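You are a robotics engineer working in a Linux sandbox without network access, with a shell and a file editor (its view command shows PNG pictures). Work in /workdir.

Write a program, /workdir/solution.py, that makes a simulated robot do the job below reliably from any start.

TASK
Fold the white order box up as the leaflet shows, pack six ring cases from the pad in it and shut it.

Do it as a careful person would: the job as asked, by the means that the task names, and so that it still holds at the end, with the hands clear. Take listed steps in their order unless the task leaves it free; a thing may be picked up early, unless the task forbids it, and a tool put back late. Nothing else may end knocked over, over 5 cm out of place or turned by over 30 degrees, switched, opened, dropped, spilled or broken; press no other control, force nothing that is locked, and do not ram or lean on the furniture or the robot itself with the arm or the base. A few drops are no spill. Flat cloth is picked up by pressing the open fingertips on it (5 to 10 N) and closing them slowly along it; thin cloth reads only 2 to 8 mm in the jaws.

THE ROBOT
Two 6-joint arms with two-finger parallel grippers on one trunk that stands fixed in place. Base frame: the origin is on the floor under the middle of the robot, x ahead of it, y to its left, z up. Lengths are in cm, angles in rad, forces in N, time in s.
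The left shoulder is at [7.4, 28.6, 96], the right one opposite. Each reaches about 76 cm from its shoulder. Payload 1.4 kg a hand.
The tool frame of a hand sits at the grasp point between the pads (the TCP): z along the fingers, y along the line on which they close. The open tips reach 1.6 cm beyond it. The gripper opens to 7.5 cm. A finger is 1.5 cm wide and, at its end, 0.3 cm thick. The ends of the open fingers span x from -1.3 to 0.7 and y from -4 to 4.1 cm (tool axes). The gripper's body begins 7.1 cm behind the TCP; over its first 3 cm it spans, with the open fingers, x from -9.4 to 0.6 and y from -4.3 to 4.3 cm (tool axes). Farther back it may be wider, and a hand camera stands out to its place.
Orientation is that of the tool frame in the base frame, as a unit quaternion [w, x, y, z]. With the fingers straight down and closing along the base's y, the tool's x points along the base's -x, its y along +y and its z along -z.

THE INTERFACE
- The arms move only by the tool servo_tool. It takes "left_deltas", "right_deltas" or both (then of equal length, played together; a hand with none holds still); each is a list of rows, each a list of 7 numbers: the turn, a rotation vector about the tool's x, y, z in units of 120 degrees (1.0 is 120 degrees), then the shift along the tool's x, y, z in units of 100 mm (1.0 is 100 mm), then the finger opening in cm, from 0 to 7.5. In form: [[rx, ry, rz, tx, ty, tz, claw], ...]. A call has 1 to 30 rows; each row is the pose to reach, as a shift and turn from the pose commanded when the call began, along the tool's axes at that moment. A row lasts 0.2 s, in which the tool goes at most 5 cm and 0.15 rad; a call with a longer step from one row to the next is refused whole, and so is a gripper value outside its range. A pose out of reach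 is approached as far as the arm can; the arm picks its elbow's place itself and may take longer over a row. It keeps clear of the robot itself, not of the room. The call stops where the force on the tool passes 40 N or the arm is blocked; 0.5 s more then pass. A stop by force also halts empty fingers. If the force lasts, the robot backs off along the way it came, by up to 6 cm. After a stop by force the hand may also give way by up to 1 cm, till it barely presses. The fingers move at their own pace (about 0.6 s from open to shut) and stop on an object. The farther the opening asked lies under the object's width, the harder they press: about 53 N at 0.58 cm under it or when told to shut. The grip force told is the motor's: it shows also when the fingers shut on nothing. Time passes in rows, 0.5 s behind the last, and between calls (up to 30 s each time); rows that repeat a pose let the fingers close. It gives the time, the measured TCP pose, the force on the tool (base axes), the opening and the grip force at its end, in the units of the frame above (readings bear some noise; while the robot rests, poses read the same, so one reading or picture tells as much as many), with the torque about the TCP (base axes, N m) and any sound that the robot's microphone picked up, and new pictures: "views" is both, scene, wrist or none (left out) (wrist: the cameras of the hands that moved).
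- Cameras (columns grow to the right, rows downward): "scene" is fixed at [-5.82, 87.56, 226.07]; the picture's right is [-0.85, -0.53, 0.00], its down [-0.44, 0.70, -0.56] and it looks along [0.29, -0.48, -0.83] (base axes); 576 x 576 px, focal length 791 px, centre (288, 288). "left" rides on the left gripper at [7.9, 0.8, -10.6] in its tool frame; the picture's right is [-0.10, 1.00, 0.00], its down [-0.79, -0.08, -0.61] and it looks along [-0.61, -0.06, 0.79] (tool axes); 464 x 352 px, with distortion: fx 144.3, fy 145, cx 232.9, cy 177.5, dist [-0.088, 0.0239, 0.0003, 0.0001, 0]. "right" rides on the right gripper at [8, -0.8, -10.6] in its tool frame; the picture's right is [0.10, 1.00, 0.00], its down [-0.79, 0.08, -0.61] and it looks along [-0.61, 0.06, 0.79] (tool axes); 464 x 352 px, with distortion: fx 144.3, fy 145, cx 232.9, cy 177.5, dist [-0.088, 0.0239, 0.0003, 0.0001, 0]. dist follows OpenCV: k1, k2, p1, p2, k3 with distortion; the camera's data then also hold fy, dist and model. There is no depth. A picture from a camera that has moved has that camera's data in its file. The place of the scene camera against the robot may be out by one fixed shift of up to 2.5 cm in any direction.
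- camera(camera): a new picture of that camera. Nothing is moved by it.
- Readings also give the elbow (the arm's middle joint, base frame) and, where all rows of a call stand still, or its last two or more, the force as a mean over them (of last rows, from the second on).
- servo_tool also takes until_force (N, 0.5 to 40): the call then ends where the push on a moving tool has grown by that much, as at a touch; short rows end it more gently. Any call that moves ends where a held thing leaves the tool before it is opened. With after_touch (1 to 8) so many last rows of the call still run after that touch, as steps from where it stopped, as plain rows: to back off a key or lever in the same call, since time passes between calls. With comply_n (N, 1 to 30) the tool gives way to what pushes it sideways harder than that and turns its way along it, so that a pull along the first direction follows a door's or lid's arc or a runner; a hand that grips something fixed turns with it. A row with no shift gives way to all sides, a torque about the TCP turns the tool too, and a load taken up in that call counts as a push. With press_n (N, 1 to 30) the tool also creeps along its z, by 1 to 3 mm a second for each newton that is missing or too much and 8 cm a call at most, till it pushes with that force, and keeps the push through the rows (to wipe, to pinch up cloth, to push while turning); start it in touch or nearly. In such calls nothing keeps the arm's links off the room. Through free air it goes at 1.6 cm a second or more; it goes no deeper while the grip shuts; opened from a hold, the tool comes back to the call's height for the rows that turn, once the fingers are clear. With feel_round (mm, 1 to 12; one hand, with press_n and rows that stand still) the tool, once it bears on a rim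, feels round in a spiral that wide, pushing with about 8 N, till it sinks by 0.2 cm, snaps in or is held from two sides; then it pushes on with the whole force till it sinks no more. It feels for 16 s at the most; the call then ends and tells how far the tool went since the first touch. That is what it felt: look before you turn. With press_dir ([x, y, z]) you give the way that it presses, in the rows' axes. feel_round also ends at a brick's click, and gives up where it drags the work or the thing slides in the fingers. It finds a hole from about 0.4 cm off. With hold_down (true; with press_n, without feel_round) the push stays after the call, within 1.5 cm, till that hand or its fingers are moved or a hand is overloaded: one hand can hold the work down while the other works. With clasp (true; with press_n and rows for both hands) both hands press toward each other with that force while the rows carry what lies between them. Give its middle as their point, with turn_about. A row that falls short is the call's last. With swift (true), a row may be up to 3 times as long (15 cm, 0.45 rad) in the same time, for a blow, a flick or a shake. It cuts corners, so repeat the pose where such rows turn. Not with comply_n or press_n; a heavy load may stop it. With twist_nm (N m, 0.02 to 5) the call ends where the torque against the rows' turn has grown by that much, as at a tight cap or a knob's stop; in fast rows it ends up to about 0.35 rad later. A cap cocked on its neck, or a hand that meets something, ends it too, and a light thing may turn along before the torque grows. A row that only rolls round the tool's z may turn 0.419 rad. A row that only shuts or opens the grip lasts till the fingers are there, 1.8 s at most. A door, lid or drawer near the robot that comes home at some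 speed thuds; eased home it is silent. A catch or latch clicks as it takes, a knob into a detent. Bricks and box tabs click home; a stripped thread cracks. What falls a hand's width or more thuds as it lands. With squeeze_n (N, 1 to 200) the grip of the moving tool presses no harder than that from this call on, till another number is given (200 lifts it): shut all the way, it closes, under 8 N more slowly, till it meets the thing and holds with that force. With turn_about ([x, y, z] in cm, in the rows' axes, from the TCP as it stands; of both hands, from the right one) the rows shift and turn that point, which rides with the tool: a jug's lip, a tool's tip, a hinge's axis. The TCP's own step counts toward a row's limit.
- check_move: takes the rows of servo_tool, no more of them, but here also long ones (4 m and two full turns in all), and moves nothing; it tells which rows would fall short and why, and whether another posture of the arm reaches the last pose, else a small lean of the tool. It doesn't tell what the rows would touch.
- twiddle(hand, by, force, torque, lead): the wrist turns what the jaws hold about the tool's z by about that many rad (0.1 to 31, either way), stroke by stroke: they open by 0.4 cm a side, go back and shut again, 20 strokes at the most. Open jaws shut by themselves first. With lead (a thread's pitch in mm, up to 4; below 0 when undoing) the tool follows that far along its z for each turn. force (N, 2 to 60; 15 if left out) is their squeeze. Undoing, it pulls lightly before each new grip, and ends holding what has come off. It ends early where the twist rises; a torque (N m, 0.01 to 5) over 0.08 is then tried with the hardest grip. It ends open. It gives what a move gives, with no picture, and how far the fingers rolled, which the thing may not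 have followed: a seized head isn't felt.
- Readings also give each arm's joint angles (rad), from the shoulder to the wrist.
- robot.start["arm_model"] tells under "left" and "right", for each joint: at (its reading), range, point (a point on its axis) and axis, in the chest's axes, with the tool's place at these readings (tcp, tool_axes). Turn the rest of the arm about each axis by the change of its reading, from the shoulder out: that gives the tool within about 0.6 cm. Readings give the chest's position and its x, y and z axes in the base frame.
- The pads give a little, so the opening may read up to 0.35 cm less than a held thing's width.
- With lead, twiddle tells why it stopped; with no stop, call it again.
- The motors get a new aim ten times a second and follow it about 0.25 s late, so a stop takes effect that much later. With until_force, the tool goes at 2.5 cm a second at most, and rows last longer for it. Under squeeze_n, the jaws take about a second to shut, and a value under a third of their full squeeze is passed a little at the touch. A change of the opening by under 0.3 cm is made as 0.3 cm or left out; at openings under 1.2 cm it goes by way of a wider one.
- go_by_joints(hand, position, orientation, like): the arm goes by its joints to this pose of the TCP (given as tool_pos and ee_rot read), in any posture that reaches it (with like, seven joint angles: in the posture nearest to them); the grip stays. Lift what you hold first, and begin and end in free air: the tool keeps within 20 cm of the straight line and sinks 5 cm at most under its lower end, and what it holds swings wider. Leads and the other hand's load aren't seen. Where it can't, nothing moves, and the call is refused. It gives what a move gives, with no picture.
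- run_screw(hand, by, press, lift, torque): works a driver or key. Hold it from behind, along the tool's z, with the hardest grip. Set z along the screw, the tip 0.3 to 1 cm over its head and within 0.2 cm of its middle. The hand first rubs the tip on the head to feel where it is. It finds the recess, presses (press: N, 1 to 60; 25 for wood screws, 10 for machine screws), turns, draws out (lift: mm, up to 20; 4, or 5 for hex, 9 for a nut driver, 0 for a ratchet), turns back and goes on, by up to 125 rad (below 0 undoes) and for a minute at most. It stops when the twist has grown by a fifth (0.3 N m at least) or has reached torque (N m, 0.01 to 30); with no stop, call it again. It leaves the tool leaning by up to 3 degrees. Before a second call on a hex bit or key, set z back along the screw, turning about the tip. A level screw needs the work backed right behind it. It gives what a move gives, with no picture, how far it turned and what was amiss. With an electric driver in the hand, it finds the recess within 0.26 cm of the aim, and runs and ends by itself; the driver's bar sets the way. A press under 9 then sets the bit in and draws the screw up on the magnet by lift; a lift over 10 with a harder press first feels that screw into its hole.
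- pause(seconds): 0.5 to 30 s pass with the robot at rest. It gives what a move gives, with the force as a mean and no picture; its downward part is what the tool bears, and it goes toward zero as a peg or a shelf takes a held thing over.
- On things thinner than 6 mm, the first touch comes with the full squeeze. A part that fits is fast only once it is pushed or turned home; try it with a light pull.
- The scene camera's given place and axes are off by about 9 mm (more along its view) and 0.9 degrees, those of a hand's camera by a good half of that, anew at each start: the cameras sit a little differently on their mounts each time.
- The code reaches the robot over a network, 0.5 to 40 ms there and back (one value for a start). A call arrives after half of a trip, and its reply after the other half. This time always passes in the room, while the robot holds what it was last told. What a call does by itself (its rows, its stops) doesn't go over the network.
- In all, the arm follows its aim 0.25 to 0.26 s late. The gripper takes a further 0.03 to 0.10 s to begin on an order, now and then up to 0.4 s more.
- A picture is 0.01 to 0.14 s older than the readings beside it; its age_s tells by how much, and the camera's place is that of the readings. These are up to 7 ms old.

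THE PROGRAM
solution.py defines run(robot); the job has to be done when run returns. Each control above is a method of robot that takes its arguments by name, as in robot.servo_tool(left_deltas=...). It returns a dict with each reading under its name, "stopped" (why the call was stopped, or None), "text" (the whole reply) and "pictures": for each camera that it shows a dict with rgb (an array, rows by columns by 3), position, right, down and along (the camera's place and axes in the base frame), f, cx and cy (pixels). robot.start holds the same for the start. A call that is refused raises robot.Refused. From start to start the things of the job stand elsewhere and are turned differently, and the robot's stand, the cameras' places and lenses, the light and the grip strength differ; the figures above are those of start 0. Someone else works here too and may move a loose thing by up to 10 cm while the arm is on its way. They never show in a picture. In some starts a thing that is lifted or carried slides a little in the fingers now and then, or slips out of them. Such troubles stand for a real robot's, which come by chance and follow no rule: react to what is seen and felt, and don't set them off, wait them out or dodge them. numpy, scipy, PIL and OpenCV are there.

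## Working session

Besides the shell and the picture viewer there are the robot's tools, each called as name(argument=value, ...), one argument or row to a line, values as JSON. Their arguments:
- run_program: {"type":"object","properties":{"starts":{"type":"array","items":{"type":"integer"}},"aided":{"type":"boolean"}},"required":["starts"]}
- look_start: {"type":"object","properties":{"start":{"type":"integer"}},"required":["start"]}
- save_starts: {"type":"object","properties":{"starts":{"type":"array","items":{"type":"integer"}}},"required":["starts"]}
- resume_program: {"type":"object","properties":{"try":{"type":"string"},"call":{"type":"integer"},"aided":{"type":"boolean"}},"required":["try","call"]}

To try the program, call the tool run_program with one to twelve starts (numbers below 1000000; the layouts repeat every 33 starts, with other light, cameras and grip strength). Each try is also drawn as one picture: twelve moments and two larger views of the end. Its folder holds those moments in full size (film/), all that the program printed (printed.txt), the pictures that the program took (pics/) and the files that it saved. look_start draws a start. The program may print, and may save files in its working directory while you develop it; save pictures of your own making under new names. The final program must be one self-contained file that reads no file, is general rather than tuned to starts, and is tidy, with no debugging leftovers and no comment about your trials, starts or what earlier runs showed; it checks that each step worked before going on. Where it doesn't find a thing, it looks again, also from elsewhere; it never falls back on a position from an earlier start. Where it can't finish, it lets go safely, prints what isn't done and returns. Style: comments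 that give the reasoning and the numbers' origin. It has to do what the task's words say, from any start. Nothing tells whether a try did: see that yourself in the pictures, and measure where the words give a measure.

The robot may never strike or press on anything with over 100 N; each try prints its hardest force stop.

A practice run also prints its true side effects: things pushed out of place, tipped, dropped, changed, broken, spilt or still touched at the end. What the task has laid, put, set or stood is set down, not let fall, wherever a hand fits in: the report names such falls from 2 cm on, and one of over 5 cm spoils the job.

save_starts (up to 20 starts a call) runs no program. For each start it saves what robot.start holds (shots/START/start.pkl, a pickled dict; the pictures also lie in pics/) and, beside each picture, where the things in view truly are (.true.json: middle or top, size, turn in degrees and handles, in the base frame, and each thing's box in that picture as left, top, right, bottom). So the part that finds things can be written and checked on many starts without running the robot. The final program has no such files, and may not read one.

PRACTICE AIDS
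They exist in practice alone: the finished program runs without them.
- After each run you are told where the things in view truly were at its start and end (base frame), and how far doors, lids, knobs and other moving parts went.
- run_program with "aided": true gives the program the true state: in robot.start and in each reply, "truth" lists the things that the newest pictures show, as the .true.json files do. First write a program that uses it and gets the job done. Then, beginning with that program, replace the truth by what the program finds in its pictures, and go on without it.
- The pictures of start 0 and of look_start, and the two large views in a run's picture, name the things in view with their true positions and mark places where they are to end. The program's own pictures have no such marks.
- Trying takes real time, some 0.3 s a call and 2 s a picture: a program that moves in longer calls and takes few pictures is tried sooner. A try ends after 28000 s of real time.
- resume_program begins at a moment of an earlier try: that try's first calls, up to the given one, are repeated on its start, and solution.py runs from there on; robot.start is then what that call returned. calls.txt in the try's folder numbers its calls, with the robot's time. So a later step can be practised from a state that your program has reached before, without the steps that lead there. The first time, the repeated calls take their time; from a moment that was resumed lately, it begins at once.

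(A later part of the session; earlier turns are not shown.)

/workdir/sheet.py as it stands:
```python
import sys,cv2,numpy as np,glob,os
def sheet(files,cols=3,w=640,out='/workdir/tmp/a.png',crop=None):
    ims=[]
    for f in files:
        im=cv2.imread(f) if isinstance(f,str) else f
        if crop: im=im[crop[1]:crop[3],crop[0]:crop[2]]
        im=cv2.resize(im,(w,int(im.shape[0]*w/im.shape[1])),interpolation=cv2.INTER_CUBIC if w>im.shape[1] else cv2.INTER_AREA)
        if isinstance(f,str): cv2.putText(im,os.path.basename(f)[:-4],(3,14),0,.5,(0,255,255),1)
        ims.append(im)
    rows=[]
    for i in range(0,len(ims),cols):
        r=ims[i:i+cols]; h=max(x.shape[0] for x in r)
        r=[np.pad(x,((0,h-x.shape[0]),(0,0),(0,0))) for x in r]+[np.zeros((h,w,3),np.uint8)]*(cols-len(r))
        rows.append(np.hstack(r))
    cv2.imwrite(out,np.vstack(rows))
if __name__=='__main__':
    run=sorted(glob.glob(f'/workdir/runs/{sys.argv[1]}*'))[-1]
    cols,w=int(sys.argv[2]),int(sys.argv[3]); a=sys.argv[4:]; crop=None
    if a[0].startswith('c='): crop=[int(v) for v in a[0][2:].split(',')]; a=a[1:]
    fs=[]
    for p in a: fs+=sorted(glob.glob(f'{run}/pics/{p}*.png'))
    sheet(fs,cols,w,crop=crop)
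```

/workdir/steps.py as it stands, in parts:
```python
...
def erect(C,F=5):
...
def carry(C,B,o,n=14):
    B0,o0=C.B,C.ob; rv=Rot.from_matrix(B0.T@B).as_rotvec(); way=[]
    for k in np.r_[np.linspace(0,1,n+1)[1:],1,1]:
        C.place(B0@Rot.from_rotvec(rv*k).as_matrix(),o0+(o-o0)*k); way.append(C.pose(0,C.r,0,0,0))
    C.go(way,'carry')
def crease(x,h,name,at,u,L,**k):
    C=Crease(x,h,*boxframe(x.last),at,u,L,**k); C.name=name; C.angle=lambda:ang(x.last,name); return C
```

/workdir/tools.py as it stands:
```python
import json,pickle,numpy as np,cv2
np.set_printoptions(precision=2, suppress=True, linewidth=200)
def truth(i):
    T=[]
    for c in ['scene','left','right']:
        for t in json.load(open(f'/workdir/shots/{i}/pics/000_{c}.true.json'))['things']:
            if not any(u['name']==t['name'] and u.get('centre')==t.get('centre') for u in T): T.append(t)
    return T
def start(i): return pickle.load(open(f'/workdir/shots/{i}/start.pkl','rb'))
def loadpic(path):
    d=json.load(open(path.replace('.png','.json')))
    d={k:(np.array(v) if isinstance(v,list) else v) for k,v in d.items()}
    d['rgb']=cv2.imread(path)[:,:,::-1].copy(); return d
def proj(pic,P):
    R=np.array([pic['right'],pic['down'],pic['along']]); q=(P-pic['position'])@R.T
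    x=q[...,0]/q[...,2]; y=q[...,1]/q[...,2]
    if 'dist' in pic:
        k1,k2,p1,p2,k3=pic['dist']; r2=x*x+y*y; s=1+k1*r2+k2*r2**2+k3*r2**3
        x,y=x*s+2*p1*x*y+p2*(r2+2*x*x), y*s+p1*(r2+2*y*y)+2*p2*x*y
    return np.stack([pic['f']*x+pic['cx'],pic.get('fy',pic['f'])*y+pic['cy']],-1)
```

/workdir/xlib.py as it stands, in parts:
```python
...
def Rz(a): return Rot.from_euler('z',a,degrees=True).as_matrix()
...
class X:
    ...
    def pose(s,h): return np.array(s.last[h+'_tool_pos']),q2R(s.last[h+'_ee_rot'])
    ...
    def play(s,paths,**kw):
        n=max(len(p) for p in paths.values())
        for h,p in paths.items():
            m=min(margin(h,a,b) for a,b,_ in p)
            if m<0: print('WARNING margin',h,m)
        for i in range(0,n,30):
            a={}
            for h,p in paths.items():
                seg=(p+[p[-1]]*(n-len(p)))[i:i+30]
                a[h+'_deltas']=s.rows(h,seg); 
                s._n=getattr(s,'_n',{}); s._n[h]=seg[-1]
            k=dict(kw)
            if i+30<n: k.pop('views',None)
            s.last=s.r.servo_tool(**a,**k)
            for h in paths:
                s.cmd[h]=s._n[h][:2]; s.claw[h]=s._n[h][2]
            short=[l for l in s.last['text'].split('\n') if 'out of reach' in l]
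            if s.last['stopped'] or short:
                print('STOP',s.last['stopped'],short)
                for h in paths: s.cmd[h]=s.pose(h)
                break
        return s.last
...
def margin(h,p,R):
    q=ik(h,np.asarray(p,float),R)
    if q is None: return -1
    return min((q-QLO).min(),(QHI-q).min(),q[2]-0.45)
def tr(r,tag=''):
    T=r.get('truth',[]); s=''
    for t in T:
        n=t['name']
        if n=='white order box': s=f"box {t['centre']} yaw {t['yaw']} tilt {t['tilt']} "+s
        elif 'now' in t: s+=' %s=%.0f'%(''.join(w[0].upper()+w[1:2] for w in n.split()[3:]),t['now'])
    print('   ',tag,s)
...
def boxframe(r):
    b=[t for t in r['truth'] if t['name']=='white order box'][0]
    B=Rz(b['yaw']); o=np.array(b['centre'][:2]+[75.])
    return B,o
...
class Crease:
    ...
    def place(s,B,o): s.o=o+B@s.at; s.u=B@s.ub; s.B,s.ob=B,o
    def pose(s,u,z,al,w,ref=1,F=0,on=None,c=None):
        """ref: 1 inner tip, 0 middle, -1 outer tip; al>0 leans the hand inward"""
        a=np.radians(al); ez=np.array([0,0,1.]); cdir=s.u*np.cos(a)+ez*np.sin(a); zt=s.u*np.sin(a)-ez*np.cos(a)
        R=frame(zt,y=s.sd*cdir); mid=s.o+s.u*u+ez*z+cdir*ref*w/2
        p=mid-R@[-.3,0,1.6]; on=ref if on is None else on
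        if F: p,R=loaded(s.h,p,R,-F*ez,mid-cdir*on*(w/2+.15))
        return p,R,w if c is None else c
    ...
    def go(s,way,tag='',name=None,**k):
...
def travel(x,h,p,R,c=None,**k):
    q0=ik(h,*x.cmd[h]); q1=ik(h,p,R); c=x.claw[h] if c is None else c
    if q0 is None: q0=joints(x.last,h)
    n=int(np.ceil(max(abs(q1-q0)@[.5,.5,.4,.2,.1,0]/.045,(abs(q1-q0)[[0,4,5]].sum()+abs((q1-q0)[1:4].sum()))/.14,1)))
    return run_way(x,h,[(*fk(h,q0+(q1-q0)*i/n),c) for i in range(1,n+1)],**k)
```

View /workdir/runs/024_start7/film.png

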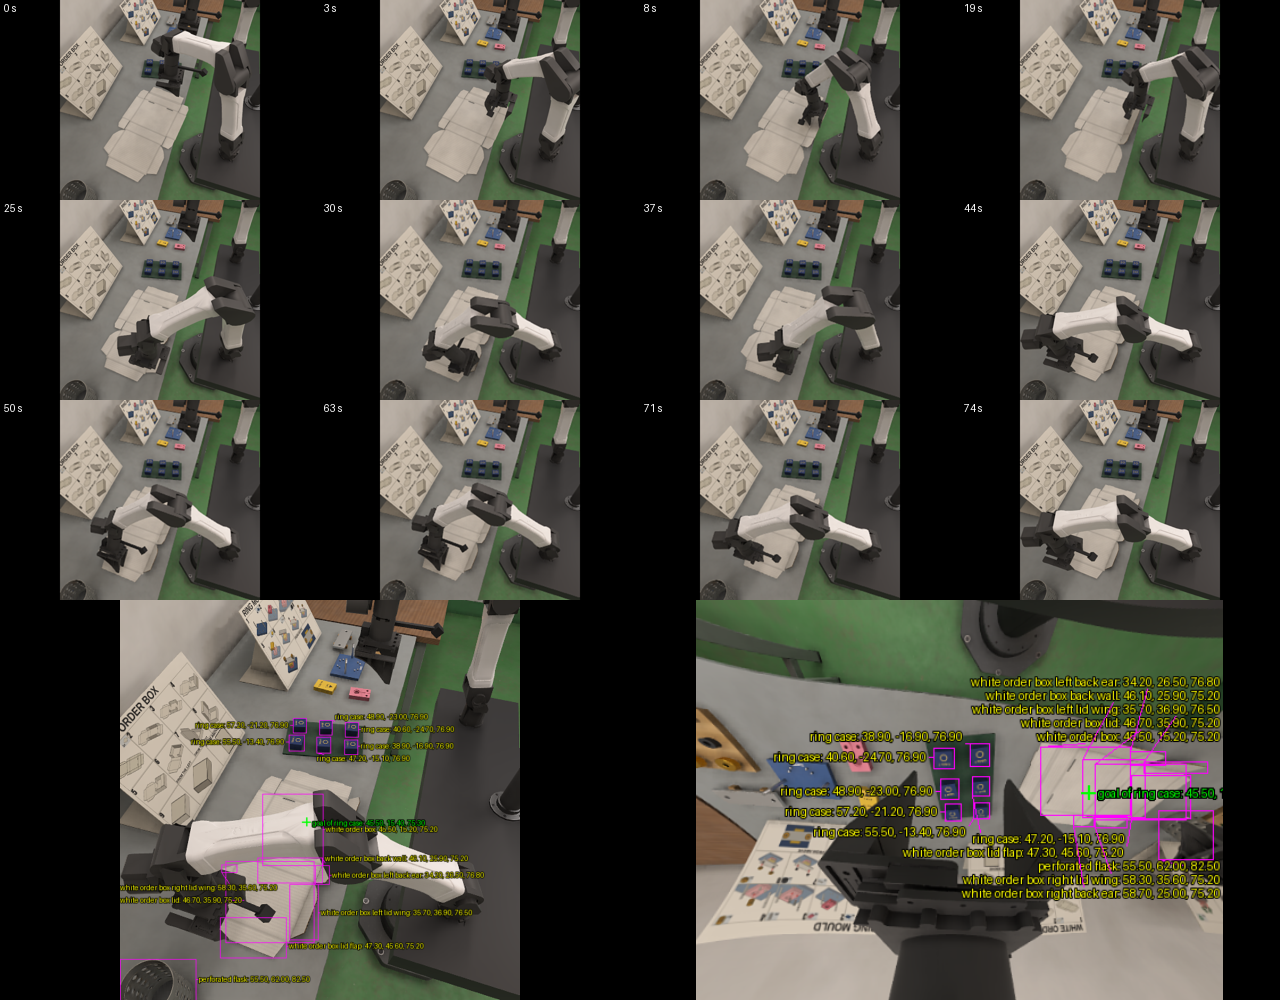

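```bash
cd /workdir && cat t3.py; python3 -c "
from tools import *
for i in range(33):
    T=truth(i)
    b=[t for t in T if t['name']=='white order box']
    c=[t['centre'][:2] for t in T if t['name']=='ring case']
    print(i,b[0]['centre'][:2] if b else None,b[0]['yaw'] if b else None,len(c),np.round(np.mean(c,0),1) if c else None, np.round(np.max(c,0),1) if c else None, np.round(np.min(c,0),1) if c else None)
"
```

```text
from tools import *
from sheet import sheet
import sys
ims=[]
for i in map(int,sys.argv[1:]):
    s=start(i); pic=s['pictures']['scene']; pic={k:(np.array(v) if isinstance(v,list) else v) for k,v in pic.items()}
    S=3.0; xs=np.arange(95,0,-1/S); ys=np.arange(80,-55,-1/S)
    Y,Xg=np.meshgrid(ys,xs); P=np.stack([Xg,Y,np.full_like(Y,75)],-1)
    uv=proj(pic,P).astype(np.float32); im=cv2.remap(pic['rgb'][:,:,::-1],uv[...,0],uv[...,1],cv2.INTER_LINEAR)
    px=lambda x,y:(int((80-y)*S),int((95-x)*S))
    for y,c in((30,(0,0,255)),(-30,(255,0,0))):
        for r in(50,): cv2.circle(im,px(6,y),int(r*S),c,1)
        cv2.circle(im,px(6,y),3,c,-1)
    cv2.putText(im,str(i),(5,20),0,.7,(0,255,255),2); ims.append(im)
sheet(ims,4,405)
0 [51.7, 14.9] 22.0 6 [ 56.5 -26.4] [ 65.6 -17.9] [ 47.4 -34.9]
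1 [43.7, 18.3] -11.0 6 [ 34.4 -14.6] [41.9 -5.2] [ 26.9 -23.9]
2 [48.9, 20.7] 40.0 6 [ 46.  -17.1] [53.3 -7.7] [ 38.6 -26.5]
3 [53.7, 19.2] 19.0 6 [ 50.6 -18. ] [ 59.9 -10.2] [ 41.2 -25.8]
4 [47.7, 14.3] 18.0 6 [ 48.1 -20.1] [ 56.5 -10.9] [ 39.8 -29.2]
5 [42.0, 21.0] 7.0 6 [ 50.7 -14. ] [59.6 -5.2] [ 41.9 -22.8]
6 [43.8, 23.0] -12.0 6 [44.3 -6.2] [53.3 -0.9] [ 35.3 -11.6]
7 [41.9, 16.0] -8.0 6 [ 48.1 -19. ] [ 57.2 -13.4] [ 38.9 -24.7]
8 [38.3, 5.5] -14.0 6 [ 39.4 -28.7] [ 47.9 -19.6] [ 31.  -37.8]
9 [41.2, 10.5] -13.0 6 [ 38.5 -24.6] [ 43.3 -15.7] [ 33.7 -33.4]
10 [49.3, 23.0] 36.0 6 [ 48. -14.] [54.1 -4.7] [ 41.9 -23.2]
11 [46.7, 11.7] 11.0 6 [ 43.2 -23.5] [ 49.6 -14.2] [ 36.8 -32.8]
12 [51.4, 8.5] 10.0 6 [ 53.2 -24. ] [ 62.6 -16.6] [ 43.8 -31.5]
13 [49.3, 8.0] 1.0 6 [ 51.9 -28. ] [ 57.7 -18.8] [ 46.1 -37.2]
14 [47.5, 34.2] -14.0 6 [49.6 -6.4] [58.7  2. ] [ 40.4 -14.9]
15 [47.4, 26.8] 7.0 6 [51.2 -9.5] [59.7 -0.4] [ 42.7 -18.6]
16 [43.8, 14.2] -15.0 6 [ 44.2 -19.4] [ 49.5 -10.4] [ 39.  -28.4]
17 [51.0, 13.5] -172.0 6 [ 52.4 -33.6] [ 61.1 -29. ] [ 43.6 -38.3]
18 [46.9, 17.0] 26.0 6 [ 50.1 -23.3] [ 59.2 -14.8] [ 41.1 -31.9]
19 [38.9, 27.6] -16.0 6 [ 41.  -15.7] [47.1 -6.5] [ 34.9 -25. ]
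20 [44.5, 17.7] -12.0 6 [ 57.8 -13.7] [66.5 -4.8] [ 49.1 -22.7]
21 [45.3, 12.1] 25.0 6 [ 54.2 -23.5] [ 62.9 -19. ] [ 45.5 -28. ]
22 [36.9, 17.6] -1.0 6 [ 40.2 -16.6] [49.5 -8.8] [ 30.8 -24.4]
23 [42.6, 5.2] 20.0 6 [ 52.  -26.3] [ 58.1 -17.1] [ 45.8 -35.6]
24 [32.6, 19.7] 18.0 6 [ 45.8 -15.4] [51.3 -6.3] [ 40.2 -24.5]
25 [41.2, 8.0] 13.0 6 [ 46.5 -21.6] [ 55.2 -17.3] [ 37.8 -26. ]
26 [45.1, 12.9] -13.0 6 [ 50.6 -17.3] [ 59.9 -10.8] [ 41.2 -23.7]
27 [48.9, 23.2] -17.0 6 [ 54.2 -16. ] [63.1 -7.3] [ 45.3 -24.8]
28 [47.5, 6.0] 22.0 6 [ 54.2 -24.4] [ 62.8 -20.2] [ 45.7 -28.6]
29 [50.3, 25.1] 16.0 6 [54.1 -7.7] [63.5 -0.5] [ 44.7 -14.9]
30 [46.6, 16.0] 19.0 6 [ 51.4 -25. ] [ 60.1 -16. ] [ 42.8 -34. ]
31 [40.8, 15.2] 35.0 6 [ 44.2 -15.6] [53.5 -9.6] [ 35.  -21.7]
32 [39.9, 22.5] 18.0 6 [40.5 -6.5] [49.9  0.5] [ 31.1 -13.4]
```

```bash
cd /workdir && python3 t3.py 0 1 2 3 5 6 7 8 10 12 14 17 && cp tmp/a.png tmp/b.png
```

```text
(no output)
```

View /workdir/tmp/b.png

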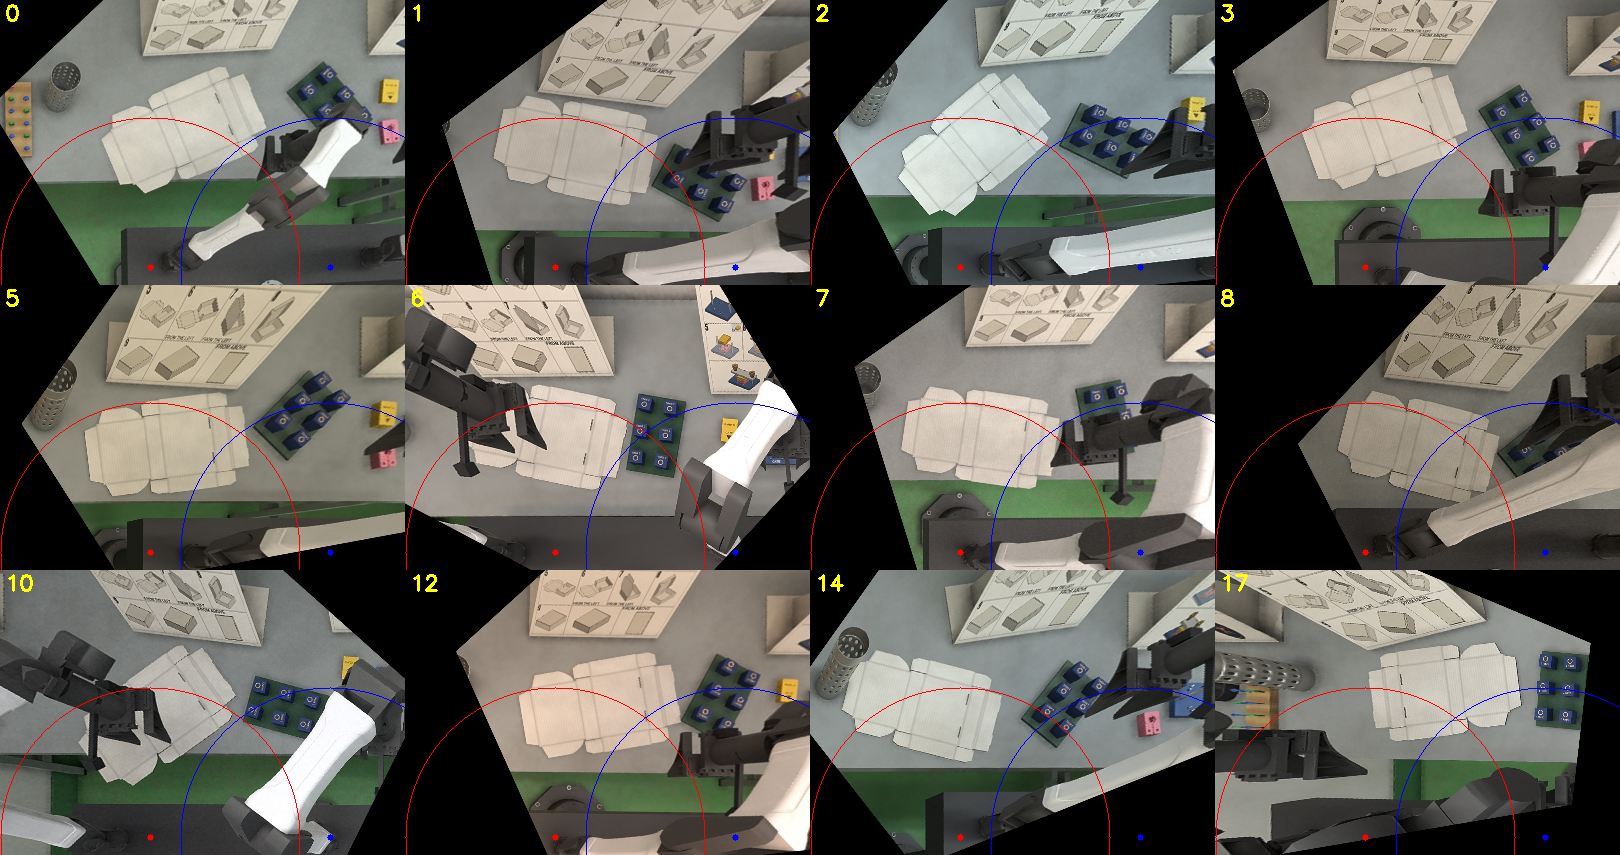

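```bash
cd /workdir && cat > t6.py <<'E'
from xlib import *
for cen,yaw in (((38,12),-10),((38,15),0),((42,18),0),((45,20),-10),((40,15),20),((36,22),-10)):
    B=Rz(yaw); o=np.array([*cen,75.]); s=f'{cen} {yaw}: '
    for n,at,u,L in(('sideL',(-10.15,0),(-1,0),4.9),('sideR',(10.15,0),(1,0),4.9),('wingL',(-9.76,22),(-1,0),4.1),('wingR',(9.76,22),(1,0),4.1),('flap',(0,28.35),(0,1),4),('inner',(0,-13.75),(0,-1),4.8),('front',(0,-8.16),(0,-1),4.9)):
        res=[]
        for sd in(1,-1):
            C=Crease(None,'left',B,o,at,u,L,sd=sd)
            ok=[a for a in range(-10,70,2) if margin('left',*C.pose(-4,.3,a,4)[:2])>.04]
            res.append(f'{ok[0]}..{ok[-1]}' if ok else '-')
        s+=f'{n} {res[0]}/{res[1]} | '
    print(s)
E
python3 t6.py; cat runs/024_start7/calls.txt | head -20
```

```text
(38, 12) -10: sideL -10..44/-10..40 | sideR -10..68/-10..66 | wingL -10..40/-10..44 | wingR -10..64/-10..68 | flap -10..68/- | inner -/-10..68 | front -/-10..68 | 
(38, 15) 0: sideL -2..46/-10..44 | sideR -10..68/-10..64 | wingL -10..46/-10..48 | wingR -10..60/-10..64 | flap -10..68/- | inner -/-10..68 | front -/-10..68 | 
(42, 18) 0: sideL -10..42/-10..38 | sideR -10..68/-10..66 | wingL -10..38/-10..40 | wingR -10..66/-10..68 | flap -10..68/- | inner -/-10..68 | front -/-10..68 | 
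(45, 20) -10: sideL -10..36/-10..34 | sideR -8..68/-10..68 | wingL -10..28/-4..32 | wingR -6..68/2..68 | flap -10..68/- | inner -/-10..68 | front -/-10..68 | 
(40, 15) 20: sideL 46..50/-10..44 | sideR -10..68/- | wingL -10..56/-10..56 | wingR -10..58/-10..54 | flap -10..68/- | inner 66..68/-10..68 | front -/-10..68 | 
(36, 22) -10: sideL -10..50/-10..50 | sideR -10..60/-10..60 | wingL -10..42/22..46 | wingR -10..66/-10..68 | flap -10..68/- | inner -/-10..68 | front -/-10..68 | 
1 3.3 s servo_tool
2 6.0 s servo_tool
3 6.8 s servo_tool
4 7.6 s servo_tool
5 8.3 s servo_tool
6 9.0 s servo_tool
7 9.8 s servo_tool
8 11.3 s servo_tool
9 13.3 s servo_tool
10 17.1 s servo_tool
11 19.0 s servo_tool
12 19.7 s servo_tool
13 24.8 s servo_tool
14 27.6 s servo_tool
15 29.9 s servo_tool
16 31.4 s servo_tool
17 33.4 s servo_tool
18 37.1 s servo_tool
19 39.0 s servo_tool
20 39.7 s servo_tool
```

```bash
cd /workdir && cat >> steps.py <<'E'
def vgap(L,d,th,al):
    th,al=np.radians([th,al]); c=np.array([np.cos(al),np.sin(al)]); n=np.array([np.sin(th),-np.cos(th)])
    root=np.array([d,-.15])+.15*n
    if th<np.pi/2+al: return (root+L*np.array([np.cos(th),np.sin(th)]))@c
    return root@n/(c@n)
def vee(C,d,al=33,top=165,F=12,trace=False,hold=5):
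    x=C.x; P=C.pose; L=C.L; C.place(*boxframe(x.last)); th0=C.angle()
    d=min(d,6.9-L*np.cos(np.radians(th0)))
    way=[P(-d,6,0,7.5),P(-d,3,0,7.5),P(-d,1.5,0,7.5),P(-d,.9,0,7.5),P(-d,.3,0,7.5)]+[P(-d,.3,0,7.5,F=f*F) for f in(.5,1)]
    C.go(way,'down'); way=[]
    for th in np.r_[np.arange(th0,top,9),[top]*hold]:
        a=al*np.clip((th-th0+4)/(100-th0),0,1); way.append(P(-d,.3,a,vgap(L,d,th,a),F=F))
    if trace:
        for i in range(0,len(way),2): C.go(way[i:i+2],'vee',views='wrist' if i>len(way)-3 else None)
    else: C.go(way,'vee')
    C.go([P(-d,.3,al,w,F=F) for w in(3,4.5,6,7.5)]+[P(-d,.3,al/2,7.5,F=F/2),P(-d,1,al/4,7.5),P(-d+1,4,0,7.5),P(-d+1,7,0,7.5)],'open')
E
sed -i 's/            s.last=s.r.servo_tool(\*\*a,\*\*k)/            s.last=s.r.servo_tool(**a,**{u:v for u,v in k.items() if v is not None})/' xlib.py
cat > exp9.py <<'E'
def run(robot):
    x=X(robot); h='left'
    for name,at,u,L,d in(('left lid wing',(-9.76,22),(-1,0),4.14,4),('left side',(-10.15,0),(-1,0),4.93,4)):
        C=crease(x,h,name,at,u,L); print(C.sd)
        travel(x,h,*C.pose(-3,8,0,7.5),views='both')
        vee(C,d,trace=True)
        x.last=robot.pause(seconds=2); tr(x.last)
E
cat xlib.py steps.py exp9.py > solution.py
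```

```text
(no output)
```

resume_program(
  try="runs/024_start7",
  call=20,
  aided=true,
)

```text
start 7: the program ran to its end; ended at 80 s after 28 calls; force stops 1, the hardest at 40 N; side effects: none; picture: runs/025_start7/film.png
truly, at the start (base frame, cm): white order box middle [41.9, 16.0, 75.1], turned -8.0 degrees; ring case middle [40.6, -24.7, 76.9], turned 99.0 degrees; white order box inside top [41.9, 16.2, 75.3], turned -8.0 degrees; ring case middle [48.9, -23.0, 76.9], turned 107.0 degrees; ring case middle [57.2, -21.2, 76.9], turned 105.0 degrees; ring case middle [55.5, -13.4, 76.9], turned 98.0 degrees; ring case middle [38.9, -16.9, 76.9], turned 106.0 degrees; ring case middle [47.2, -15.1, 76.9], turned 103.0 degrees; white order box left front ear middle [27.9, 7.2, 75.1], turned to -0.0 degrees (shut 90.0, open 0.0); white order box left side middle [29.4, 17.8, 75.1], turned to 0.0 degrees (shut 90.0, open 0.0); white order box front wall middle [40.4, 5.5, 75.1], turned to -0.0 degrees (shut 90.0, open 0.0); white order box wall top middle [40.0, 2.7, 75.1], turned to 0.0 degrees (shut 90.0, open 0.0); white order box inner wall middle [39.6, 0.0, 75.1], turned to 0.0 degrees (shut 90.0, open 0.0); white order box left back ear middle [30.9, 28.3, 75.1], turned to 0.0 degrees (shut 90.0, open 0.0); white order box back wall middle [43.4, 26.5, 75.1], turned to -0.0 degrees (shut 90.0, open 0.0); white order box right front ear middle [52.8, 3.6, 75.1], turned to -0.0 degrees (shut 90.0, open 0.0)
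truly, at the end (base frame, cm): white order box middle [54.3, 15.2, 75.1], turned -7.0 degrees; ring case middle [40.6, -24.7, 76.9], turned 99.0 degrees; white order box inside top [54.3, 15.4, 75.3], turned -7.0 degrees; ring case middle [48.9, -23.0, 76.9], turned 107.0 degrees; ring case middle [57.2, -21.2, 76.9], turned 105.0 degrees; ring case middle [55.5, -13.4, 76.9], turned 98.0 degrees; ring case middle [38.9, -16.9, 76.9], turned 106.0 degrees; ring case middle [47.2, -15.1, 76.9], turned 103.0 degrees; white order box left side middle [42.0, 16.7, 76.2], turned to 26.2 degrees (shut 90.0, open 0.0); white order box left back ear middle [43.3, 27.2, 76.3], turned to 1.3 degrees (shut 90.0, open 0.0); white order box left front ear middle [40.7, 6.1, 76.3], turned to 0.8 degrees (shut 90.0, open 0.0); white order box left lid wing middle [45.9, 37.5, 76.5], turned to 44.8 degrees (shut 90.0, open 0.0); white order box back wall middle [55.6, 25.8, 75.2], turned to 0.0 degrees (shut 90.0, open 0.0); white order box front wall middle [53.0, 4.7, 75.2], turned to 0.6 degrees (shut 90.0, open 0.0); white order box wall top middle [52.6, 1.9, 75.2], turned to -0.0 degrees (shut 90.0, open 0.0); white order box inner wall middle [52.3, -0.8, 75.2], turned to -0.0 degrees (shut 90.0, open 0.0)
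truly, parts that move: white order box left front ear turns from 90 (shut) to 0 (open) degrees: -0 at the start, -0 to 0.8 on the way, 0.8 at the end; white order box left side turns from 90 (shut) to 0 (open) degrees: 0 at the start, 0 to 83.8 on the way, 26.2 at the end; white order box front wall turns from 90 (shut) to 0 (open) degrees: -0 at the start, -0 to 0.6 on the way, 0.6 at the end; white order box wall top turns from 90 (shut) to 0 (open) degrees: 0 at the start, 0 to 0 on the way, -0 at the end; white order box inner wall turns from 90 (shut) to 0 (open) degrees: 0 at the start, 0 to 0 on the way, -0 at the end; white order box left back ear turns from 90 (shut) to 0 (open) degrees: 0 at the start, 0 to 1.4 on the way, 1.3 at the end; white order box back wall turns from 90 (shut) to 0 (open) degrees: -0 at the start, -0.3 to 0.4 on the way, 0 at the end; white order box right front ear turns from 90 (shut) to 0 (open) degrees: -0 at the start, -0 to -0 on the way, -0 at the end
1
down t 42.8 u -3.32 z 0.17 al 1.6 w 7.50 Fz 9.1 g 0.0 ang 41.5 moved [0.1 0. ]
vee t 44.2 u -3.16 z 0.15 al 9.3 w 6.78 Fz 9.8 g 0.0 ang 44.3 moved [0.1 0. ]
vee t 45.7 u -2.57 z 0.10 al 20.1 w 6.24 Fz 8.8 g 0.0 ang 51.8 moved [ 0.2 -0.1]
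vee t 46.7 u -1.81 z 0.07 al 31.5 w 5.49 Fz 8.0 g 0.0 ang 47.0 moved [ 0.3 -0.2]
vee t 47.6 u -1.72 z -0.01 al 34.9 w 4.31 Fz 11.3 g 0.1 ang 45.0 moved [ 0.4 -0.1]
vee t 48.5 u -2.08 z -0.01 al 33.0 w 3.11 Fz 11.7 g 0.1 ang 45.0 moved [ 0.9 -0.1]
vee t 49.5 u -2.01 z -0.03 al 32.5 w 2.44 Fz 13.8 g 0.0 ang 45.0 moved [ 1.1 -0.1]
vee t 50.5 u -1.80 z -0.03 al 30.9 w 1.43 Fz 13.9 g 0.0 ang 45.0 moved [1.5 0. ]
vee t 51.4 u -1.77 z -0.06 al 31.0 w 1.40 Fz 15.5 g 0.0 ang 45.0 moved [1.5 0. ]
vee t 52.3 u -1.77 z -0.06 al 31.0 w 1.40 Fz 15.8 g 0.2 ang 45.0 moved [1.5 0. ]
vee t 53.0 u -1.78 z -0.06 al 31.0 w 1.40 Fz 16.1 g 0.0 ang 45.0 moved [1.5 0. ]
open t 55.6 u 0.06 z 6.96 al 0.1 w 7.50 Fz -0.9 g 0.1 ang 44.9 moved [ 2.  -0.1]
     box [47.4, 16.2, 75.2] yaw -7.0 tilt 0  LeLiWi=45 LeBaEa=1 Li=0 LiFl=1 BaWa=-0 LeSi=42 RiLiWi=1 RiBaEa=0
-1
down t 65.2 u -2.71 z 0.22 al 1.1 w 7.50 Fz 11.2 g 0.2 ang 41.5 moved [0. 0.]
vee t 66.6 u -2.82 z 0.15 al 8.4 w 6.80 Fz 10.1 g 1.8 ang 42.2 moved [-0.2  0. ]
vee t 67.5 u -2.38 z 0.04 al 19.0 w 6.22 Fz 9.9 g 0.0 ang 53.5 moved [ 0.  -0.1]
vee t 68.4 u -1.56 z -0.11 al 30.0 w 5.40 Fz 10.0 g 0.0 ang 59.9 moved [ 0.5 -0.1]
vee t 69.4 u -0.12 z -0.10 al 32.6 w 4.42 Fz 9.2 g 4.4 ang 53.2 moved [ 3.  -0.3]
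vee t 70.3 u 0.67 z 0.89 al 28.6 w 3.02 Fz 20.5 g 13.9 ang 56.0 moved [ 5.4 -0.4]
STOP stopped in row 2 (left hand): the force on the tool passed its limit at 40 N (the readings are from after the stop); the commanded pose is now the measured one []
vee t 71.3 u 1.33 z 1.79 al 27.0 w 2.66 Fz -0.2 g 0.2 ang 43.3 moved [ 6.6 -0.5]
vee t 72.5 u 2.18 z 1.16 al 25.6 w 1.96 Fz 23.5 g 25.8 ang 34.7 moved [ 8.2 -0.8]
vee t 73.4 u 2.19 z 1.13 al 25.6 w 1.96 Fz 25.4 g 52.1 ang 34.5 moved [ 8.2 -0.8]
vee t 74.3 u 2.18 z 1.13 al 25.6 w 1.96 Fz 25.9 g 51.9 ang 34.4 moved [ 8.2 -0.8]
vee t 75.0 u 2.18 z 1.13 al 25.6 w 1.93 Fz 25.2 g 52.1 ang 34.4 moved [ 8.2 -0.8]
open t 77.6 u 4.64 z 6.28 al 0.4 w 7.48 Fz -0.2 g 0.0 ang 26.2 moved [ 6.9 -1. ]
     box [54.3, 15.2, 75.1] yaw -7.0 tilt 0  LeSi=26 LeBaEa=1 LeFrEa=1 LeLiWi=45 BaWa=0 FrWa=1 WaTo=-0 InWa=-0
```

```bash
cd /workdir
cat > exp10.py <<'E'
def run(robot):
    x=X(robot); h='left'; x.claw[h]=0
    C=crease(x,h,'left lid wing',(-9.76,22),(-1,0),4.14,sd=1); P=C.pose; r=3.2
    S=lambda a:np.sin(np.radians(a)); K=lambda a:np.cos(np.radians(a))
    C.go([P(0,r,0,0,0)],'start')
    for a in(14,28,40):
        C.go([P(-r*S(b),r*K(b),b,0,0,F=3) for b in(a-7,a,a)],'tilt')
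    a=40
    tip=lambda th,al,w,F=3.5:P(r*K(th)+.15*S(th),.15+r*S(th)-.15*K(th),al,w,-1,F=F)
    C.go([tip(130,40,w) for w in(.6,1.2,1.8,2.4)],'open',views='both')
    for th,al in((138,34),(146,26),(154,18),(162,10),(168,4)):
        C.go([tip(th-4,al+4,2.4),tip(th,al,2.4)],'down')
    C.go([tip(168,4,2.4)]*3,'hold',views='both')
    C.go([tip(th,0,2.4,0) for th in(150,135,120)]+[P(1,6,0,2.4,-1)],'up')
    x.last=robot.pause(seconds=2); tr(x.last)
E
cat xlib.py steps.py exp10.py > solution.py
```

```text
(no output)
```

resume_program(
  try="runs/024_start7",
  call=18,
  aided=true,
)

```text
start 7: the program ran to its end; ended at 52 s after 13 calls; force stops 0; side effects: none; picture: runs/026_start7/film.png
truly, at the start (base frame, cm): white order box middle [41.9, 16.0, 75.1], turned -8.0 degrees; ring case middle [40.6, -24.7, 76.9], turned 99.0 degrees; white order box inside top [41.9, 16.2, 75.3], turned -8.0 degrees; ring case middle [48.9, -23.0, 76.9], turned 107.0 degrees; ring case middle [57.2, -21.2, 76.9], turned 105.0 degrees; ring case middle [55.5, -13.4, 76.9], turned 98.0 degrees; ring case middle [38.9, -16.9, 76.9], turned 106.0 degrees; ring case middle [47.2, -15.1, 76.9], turned 103.0 degrees; white order box left front ear middle [27.9, 7.2, 75.1], turned to -0.0 degrees (shut 90.0, open 0.0); white order box left side middle [29.4, 17.8, 75.1], turned to 0.0 degrees (shut 90.0, open 0.0); white order box front wall middle [40.4, 5.5, 75.1], turned to -0.0 degrees (shut 90.0, open 0.0); white order box wall top middle [40.0, 2.7, 75.1], turned to 0.0 degrees (shut 90.0, open 0.0); white order box inner wall middle [39.6, 0.0, 75.1], turned to 0.0 degrees (shut 90.0, open 0.0); white order box left back ear middle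 [30.9, 28.3, 75.1], turned to 0.0 degrees (shut 90.0, open 0.0); white order box back wall middle [43.4, 26.5, 75.1], turned to -0.0 degrees (shut 90.0, open 0.0); white order box right front ear middle [52.8, 3.6, 75.1], turned to -0.0 degrees (shut 90.0, open 0.0)
truly, at the end (base frame, cm): white order box middle [47.6, 16.7, 75.1], turned -2.0 degrees; ring case middle [40.6, -24.7, 76.9], turned 99.0 degrees; white order box inside top [47.6, 16.8, 75.3], turned -2.0 degrees; ring case middle [48.9, -23.0, 76.9], turned 107.0 degrees; ring case middle [57.2, -21.2, 76.9], turned 105.0 degrees; ring case middle [55.5, -13.4, 76.9], turned 98.0 degrees; ring case middle [38.9, -16.9, 76.9], turned 106.0 degrees; ring case middle [47.2, -15.1, 76.9], turned 103.0 degrees; white order box left lid wing middle [38.1, 38.1, 76.9], turned to 67.8 degrees (shut 90.0, open 0.0); white order box left back ear middle [36.1, 27.8, 76.8], turned to 0.9 degrees (shut 90.0, open 0.0); white order box lid middle [48.5, 37.4, 75.1], turned to 0.0 degrees (shut 90.0, open 0.0); white order box lid flap middle [48.9, 47.0, 75.2], turned to 0.4 degrees (shut 90.0, open 0.0); white order box back wall middle [48.1, 27.3, 75.1], turned to -0.0 degrees (shut 90.0, open 0.0); white order box left side middle [35.6, 17.2, 76.8], turned to 42.0 degrees (shut 90.0, open 0.0); white order box right lid wing middle [60.1, 37.2, 75.2], turned to 0.8 degrees (shut 90.0, open 0.0); white order box right back ear middle [60.7, 26.7, 75.2], turned to 0.2 degrees (shut 90.0, open 0.0)
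truly, parts that move: white order box left front ear turns from 90 (shut) to 0 (open) degrees: -0 at the start, -0 to 0.3 on the way, 0.2 at the end; white order box left side turns from 90 (shut) to 0 (open) degrees: 0 at the start, 0 to 83.8 on the way, 42 at the end; white order box front wall turns from 90 (shut) to 0 (open) degrees: -0 at the start, -0 to 0.3 on the way, 0.2 at the end; white order box wall top turns from 90 (shut) to 0 (open) degrees: 0 at the start, 0 to 0 on the way, -0 at the end; white order box inner wall turns from 90 (shut) to 0 (open) degrees: 0 at the start, 0 to 0 on the way, -0 at the end; white order box left back ear turns from 90 (shut) to 0 (open) degrees: 0 at the start, 0 to 1.4 on the way, 0.9 at the end; white order box back wall turns from 90 (shut) to 0 (open) degrees: -0 at the start, -0.3 to 0.4 on the way, -0 at the end; white order box right front ear turns from 90 (shut) to 0 (open) degrees: -0 at the start, -0 to -0 on the way, -0 at the end
start t 37.8 u -0.05 z 3.27 al -0.3 w 0.22 Fz 1.9 g 52.3 ang 90.2 moved [0.7 0.2]
tilt t 38.9 u -0.65 z 3.07 al 14.1 w 0.20 Fz 2.0 g 52.4 ang 104.5 moved [0.8 0.3]
tilt t 40.0 u -1.33 z 2.67 al 28.3 w 0.20 Fz 2.0 g 52.3 ang 118.9 moved [0.8 0.3]
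WARNING margin left -0.06575664391393365
STOP None ['left hand out of reach, approached as far as the arm can: row 2 (row 2: joint 4 at its end (1 is at the shoulder); short by 0.3 cm and 0.035 rad)']
tilt t 41.0 u -1.44 z 2.35 al 32.1 w 0.22 Fz 10.7 g 51.7 ang 126.2 moved [2.3 0.6]
WARNING margin left -0.08793717251182676
STOP None ['left hand out of reach, approached as far as the arm can: row 1 (row 1: joint 4 at its end (1 is at the shoulder); short by 1.2 cm and 0.087 rad)']
open t 42.2 u -1.07 z 1.03 al 34.2 w 0.70 Fz 6.2 g 3.1 ang 127.9 moved [2.3 0.6]
WARNING margin left -0.03624288626864791
STOP None ['left hand out of reach, approached as far as the arm can: row 1 (row 1: joint 4 at its end (1 is at the shoulder); short by 1.1 cm and 0.017 rad)']
down t 43.0 u -1.87 z 0.24 al 34.1 w 2.38 Fz 6.0 g 0.1 ang 117.6 moved [2.4 0.6]
down t 43.9 u -1.66 z 0.29 al 28.8 w 2.44 Fz 2.9 g 1.4 ang 110.4 moved [2.4 0.6]
down t 44.9 u -1.70 z 0.32 al 21.7 w 2.41 Fz 3.2 g 0.7 ang 105.2 moved [2.4 0.6]
down t 45.9 u -1.77 z 0.26 al 13.9 w 2.41 Fz 5.7 g 0.1 ang 99.1 moved [2.4 0.6]
down t 46.8 u -1.82 z 0.27 al 8.0 w 2.41 Fz 6.2 g 0.4 ang 94.0 moved [2.4 0.6]
hold t 47.9 u -1.80 z 0.26 al 8.0 w 2.41 Fz 5.3 g 0.0 ang 93.8 moved [2.4 0.6]
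up t 49.2 u 1.83 z 5.32 al 3.3 w 2.41 Fz -0.4 g 0.1 ang 67.8 moved [2.7 0.3]
     box [47.6, 16.7, 75.1] yaw -2.0 tilt 0  LeLiWi=68 LeBaEa=1 Li=0 LiFl=0 BaWa=-0 LeSi=42 RiLiWi=1 RiBaEa=0
```

```bash
cd /workdir && python3 - <<'E'
s=open('exp10.py').read()
s=s.replace("    for a in(14,28,40):","    C.place(*boxframe(x.last)); C.r=r; carry(C,Rz(0),np.array([39,15,75.]),6)\n    for a in(14,28,40):")
open('exp10.py','w').write(s)
E
cat xlib.py steps.py exp10.py > solution.py
```

```text
(no output)
```

resume_program(
  try="runs/024_start7",
  call=18,
  aided=true,
)

```text
start 7: the program ran to its end; ended at 54 s after 14 calls; force stops 0; side effects: none; picture: runs/027_start7/film.png
truly, at the start (base frame, cm): white order box middle [41.9, 16.0, 75.1], turned -8.0 degrees; ring case middle [40.6, -24.7, 76.9], turned 99.0 degrees; white order box inside top [41.9, 16.2, 75.3], turned -8.0 degrees; ring case middle [48.9, -23.0, 76.9], turned 107.0 degrees; ring case middle [57.2, -21.2, 76.9], turned 105.0 degrees; ring case middle [55.5, -13.4, 76.9], turned 98.0 degrees; ring case middle [38.9, -16.9, 76.9], turned 106.0 degrees; ring case middle [47.2, -15.1, 76.9], turned 103.0 degrees; white order box left front ear middle [27.9, 7.2, 75.1], turned to -0.0 degrees (shut 90.0, open 0.0); white order box left side middle [29.4, 17.8, 75.1], turned to 0.0 degrees (shut 90.0, open 0.0); white order box front wall middle [40.4, 5.5, 75.1], turned to -0.0 degrees (shut 90.0, open 0.0); white order box wall top middle [40.0, 2.7, 75.1], turned to 0.0 degrees (shut 90.0, open 0.0); white order box inner wall middle [39.6, 0.0, 75.1], turned to 0.0 degrees (shut 90.0, open 0.0); white order box left back ear middle [30.9, 28.3, 75.1], turned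 to 0.0 degrees (shut 90.0, open 0.0); white order box back wall middle [43.4, 26.5, 75.1], turned to -0.0 degrees (shut 90.0, open 0.0); white order box right front ear middle [52.8, 3.6, 75.1], turned to -0.0 degrees (shut 90.0, open 0.0)
truly, at the end (base frame, cm): white order box middle [47.8, 15.5, 75.2], turned -6.0 degrees; ring case middle [40.6, -24.7, 76.9], turned 99.0 degrees; white order box inside top [47.8, 15.7, 75.3], turned -6.0 degrees; ring case middle [48.9, -23.0, 76.9], turned 107.0 degrees; ring case middle [57.2, -21.2, 76.9], turned 105.0 degrees; ring case middle [55.5, -13.4, 76.9], turned 98.0 degrees; ring case middle [38.9, -16.9, 76.9], turned 106.0 degrees; ring case middle [47.2, -15.1, 76.9], turned 103.0 degrees; white order box left lid wing middle [38.6, 37.7, 75.9], turned to 25.0 degrees (shut 90.0, open 0.0); white order box left back ear middle [37.0, 27.3, 76.8], turned to 0.9 degrees (shut 90.0, open 0.0); white order box lid middle [49.9, 36.2, 75.1], turned to 0.0 degrees (shut 90.0, open 0.0); white order box left side middle [35.9, 16.8, 76.8], turned to 42.0 degrees (shut 90.0, open 0.0); white order box back wall middle [48.9, 26.1, 75.2], turned to -0.0 degrees (shut 90.0, open 0.0); white order box lid flap middle [51.0, 45.8, 75.2], turned to 0.4 degrees (shut 90.0, open 0.0); pad middle [48.1, -19.0, 75.3], turned 102.0 degrees; white order box left front ear middle [34.8, 6.1, 76.8], turned to 0.2 degrees (shut 90.0, open 0.0)
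truly, parts that move: white order box left front ear turns from 90 (shut) to 0 (open) degrees: -0 at the start, -0 to 0.2 on the way, 0.2 at the end; white order box left side turns from 90 (shut) to 0 (open) degrees: 0 at the start, 0 to 42 on the way, 42 at the end; white order box front wall turns from 90 (shut) to 0 (open) degrees: -0 at the start, -0 to -0 on the way, -0 at the end; white order box wall top turns from 90 (shut) to 0 (open) degrees: 0 at the start, 0 to 0 on the way, 0 at the end; white order box inner wall turns from 90 (shut) to 0 (open) degrees: 0 at the start, 0 to 0 on the way, 0 at the end; white order box left back ear turns from 90 (shut) to 0 (open) degrees: 0 at the start, 0 to 0.9 on the way, 0.9 at the end; white order box back wall turns from 90 (shut) to 0 (open) degrees: -0 at the start, -0 to -0 on the way, -0 at the end; white order box right front ear turns from 90 (shut) to 0 (open) degrees: -0 at the start, -0 to -0 on the way, -0 at the end
start t 37.7 u 0.22 z 3.31 al -0.4 w 0.00 Fz 0.8 g 40.4 ang 33.1 moved [0. 0.]
carry t 39.8 u 9.62 z 3.09 al 0.4 w 0.00 Fz -1.0 g 40.3 ang 33.1 moved [8.1 1.2]
tilt t 40.9 u 8.67 z 2.72 al 13.2 w 0.00 Fz 0.9 g 40.1 ang 33.1 moved [8.1 1.2]
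tilt t 42.1 u 7.46 z 2.23 al 26.2 w 0.00 Fz -0.6 g 40.2 ang 33.1 moved [8.1 1.2]
tilt t 43.2 u 6.71 z 1.48 al 37.2 w 0.00 Fz 0.8 g 40.3 ang 33.1 moved [8.1 1.2]
open t 44.7 u 6.35 z 0.33 al 37.8 w 2.38 Fz 2.5 g 0.1 ang 23.7 moved [8.6 0.7]
down t 45.7 u 6.23 z 0.09 al 33.5 w 2.38 Fz -0.2 g 0.0 ang 21.1 moved [8.7 0.6]
down t 46.6 u 5.86 z 0.06 al 25.3 w 2.38 Fz 0.6 g 0.1 ang 24.0 moved [8.8 0.6]
down t 47.5 u 5.60 z 0.22 al 17.6 w 2.38 Fz -0.4 g 0.0 ang 25.0 moved [8.8 0.5]
down t 48.5 u 5.56 z 0.24 al 10.4 w 2.38 Fz -1.2 g 0.0 ang 25.0 moved [8.8 0.5]
down t 49.4 u 5.74 z 0.24 al 5.1 w 2.38 Fz -0.4 g 0.0 ang 25.0 moved [8.8 0.5]
hold t 50.5 u 5.77 z 0.23 al 5.2 w 2.38 Fz 0.1 g 0.0 ang 25.0 moved [8.8 0.5]
up t 51.9 u 9.18 z 5.96 al 0.3 w 2.38 Fz -1.0 g 0.0 ang 25.0 moved [8.8 0.5]
     box [47.8, 15.5, 75.2] yaw -6.0 tilt 0  LeLiWi=25 LeBaEa=1 Li=0 LeSi=42 BaWa=-0 LiFl=0 LeFrEa=0
```

```bash
cd /workdir && python3 - <<'E'
s=open('exp10.py').read()
s=s.replace("; x.claw[h]=0","").replace("    C.go([P(0,r,0,0,0)],'start')\n","    erect(C); r=C.r; print(r)\n")
open('exp10.py','w').write(s)
E
cat xlib.py steps.py exp10.py > solution.py
```

```text
(no output)
```

resume_program(
  try="runs/024_start7",
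  call=16,
  aided=true,
)

```text
start 7: the program ran to its end; ended at 54 s after 15 calls; force stops 0; side effects: none; picture: runs/028_start7/film.png
truly, at the start (base frame, cm): white order box middle [41.9, 16.0, 75.1], turned -8.0 degrees; ring case middle [40.6, -24.7, 76.9], turned 99.0 degrees; white order box inside top [41.9, 16.2, 75.3], turned -8.0 degrees; ring case middle [48.9, -23.0, 76.9], turned 107.0 degrees; ring case middle [57.2, -21.2, 76.9], turned 105.0 degrees; ring case middle [55.5, -13.4, 76.9], turned 98.0 degrees; ring case middle [38.9, -16.9, 76.9], turned 106.0 degrees; ring case middle [47.2, -15.1, 76.9], turned 103.0 degrees; white order box left front ear middle [27.9, 7.2, 75.1], turned to -0.0 degrees (shut 90.0, open 0.0); white order box left side middle [29.4, 17.8, 75.1], turned to 0.0 degrees (shut 90.0, open 0.0); white order box front wall middle [40.4, 5.5, 75.1], turned to -0.0 degrees (shut 90.0, open 0.0); white order box wall top middle [40.0, 2.7, 75.1], turned to 0.0 degrees (shut 90.0, open 0.0); white order box inner wall middle [39.6, 0.0, 75.1], turned to 0.0 degrees (shut 90.0, open 0.0); white order box left back ear middle [30.9, 28.3, 75.1], turned to 0.0 degrees (shut 90.0, open 0.0); white order box back wall middle [43.4, 26.5, 75.1], turned to -0.0 degrees (shut 90.0, open 0.0); white order box right front ear middle [52.8, 3.6, 75.1], turned to -0.0 degrees (shut 90.0, open 0.0)
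truly, at the end (base frame, cm): white order box middle [43.0, 14.6, 75.2], turned -3.0 degrees; ring case middle [40.6, -24.7, 76.9], turned 99.0 degrees; white order box inside top [43.0, 14.7, 75.3], turned -3.0 degrees; ring case middle [48.9, -23.0, 76.9], turned 107.0 degrees; ring case middle [57.2, -21.2, 76.9], turned 105.0 degrees; ring case middle [55.5, -13.4, 76.9], turned 98.0 degrees; ring case middle [38.9, -16.9, 76.9], turned 106.0 degrees; ring case middle [47.2, -15.1, 76.9], turned 103.0 degrees; white order box left lid wing middle [33.0, 36.1, 76.6], turned to 50.5 degrees (shut 90.0, open 0.0); white order box left back ear middle [31.5, 25.7, 76.8], turned to 0.9 degrees (shut 90.0, open 0.0); white order box lid middle [43.9, 35.3, 75.1], turned to 0.0 degrees (shut 90.0, open 0.0); white order box lid flap middle [44.3, 44.9, 75.2], turned to 0.5 degrees (shut 90.0, open 0.0); white order box back wall middle [43.4, 25.2, 75.2], turned to -0.0 degrees (shut 90.0, open 0.0); white order box left side middle [31.0, 15.1, 76.8], turned to 42.1 degrees (shut 90.0, open 0.0); white order box right lid wing middle [55.4, 35.1, 75.2], turned to 0.8 degrees (shut 90.0, open 0.0); white order box right back ear middle [56.0, 24.6, 75.2], turned to 0.2 degrees (shut 90.0, open 0.0)
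truly, parts that move: white order box left front ear turns from 90 (shut) to 0 (open) degrees: -0 at the start, -0 to 0.3 on the way, 0.2 at the end; white order box left side turns from 90 (shut) to 0 (open) degrees: 0 at the start, 0 to 83.8 on the way, 42.1 at the end; white order box front wall turns from 90 (shut) to 0 (open) degrees: -0 at the start, -0 to 0.3 on the way, 0.2 at the end; white order box wall top turns from 90 (shut) to 0 (open) degrees: 0 at the start, 0 to 0 on the way, -0 at the end; white order box inner wall turns from 90 (shut) to 0 (open) degrees: 0 at the start, 0 to 0 on the way, -0 at the end; white order box left back ear turns from 90 (shut) to 0 (open) degrees: 0 at the start, 0 to 1.4 on the way, 0.9 at the end; white order box back wall turns from 90 (shut) to 0 (open) degrees: -0 at the start, -0.3 to 0.4 on the way, -0 at the end; white order box right front ear turns from 90 (shut) to 0 (open) degrees: -0 at the start, -0 to -0 on the way, -0 at the end
erect t 37.1 u 0.09 z 3.62 al -1.1 w 0.22 Fz 0.9 g 52.4 ang 88.0 moved [1.  0.4]
3.166511651755277
carry t 39.2 u 0.43 z 3.45 al -2.9 w 0.20 Fz 0.2 g 52.3 ang 87.2 moved [2.9 0.9]
tilt t 40.4 u -0.31 z 3.24 al 10.4 w 0.20 Fz 5.3 g 52.1 ang 100.3 moved [2.8 0.9]
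tilt t 41.5 u -1.03 z 2.95 al 24.2 w 0.20 Fz 4.5 g 52.2 ang 114.6 moved [2.8 0.9]
tilt t 42.6 u -1.70 z 2.47 al 36.7 w 0.20 Fz 3.8 g 51.6 ang 127.3 moved [2.4 0.6]
open t 44.0 u 0.42 z 1.23 al 39.5 w 2.38 Fz 2.1 g 2.0 ang 79.9 moved [3.4 0. ]
down t 45.0 u 0.47 z 1.26 al 35.0 w 2.38 Fz 2.2 g 1.4 ang 74.6 moved [3.4 0. ]
down t 46.0 u 0.54 z 1.22 al 28.2 w 2.38 Fz 2.7 g 1.9 ang 67.9 moved [3.4 0. ]
down t 47.0 u 0.63 z 1.18 al 20.8 w 2.38 Fz 3.3 g 2.1 ang 61.4 moved [ 3.5 -0.1]
down t 47.9 u 0.74 z 1.13 al 13.3 w 2.41 Fz 4.0 g 2.1 ang 53.9 moved [ 3.5 -0.1]
down t 48.8 u 0.80 z 1.07 al 7.9 w 2.41 Fz 6.9 g 3.0 ang 47.9 moved [ 3.5 -0.1]
hold t 49.9 u 0.83 z 1.05 al 8.0 w 2.41 Fz 7.4 g 2.7 ang 47.8 moved [ 3.5 -0.1]
up t 51.2 u 3.57 z 6.08 al -0.6 w 2.35 Fz -1.1 g 0.0 ang 50.5 moved [ 4.  -0.4]
     box [43.0, 14.6, 75.2] yaw -3.0 tilt 0  LeLiWi=50 LeBaEa=1 Li=0 LiFl=0 BaWa=-0 LeSi=42 RiLiWi=1 RiBaEa=0
```

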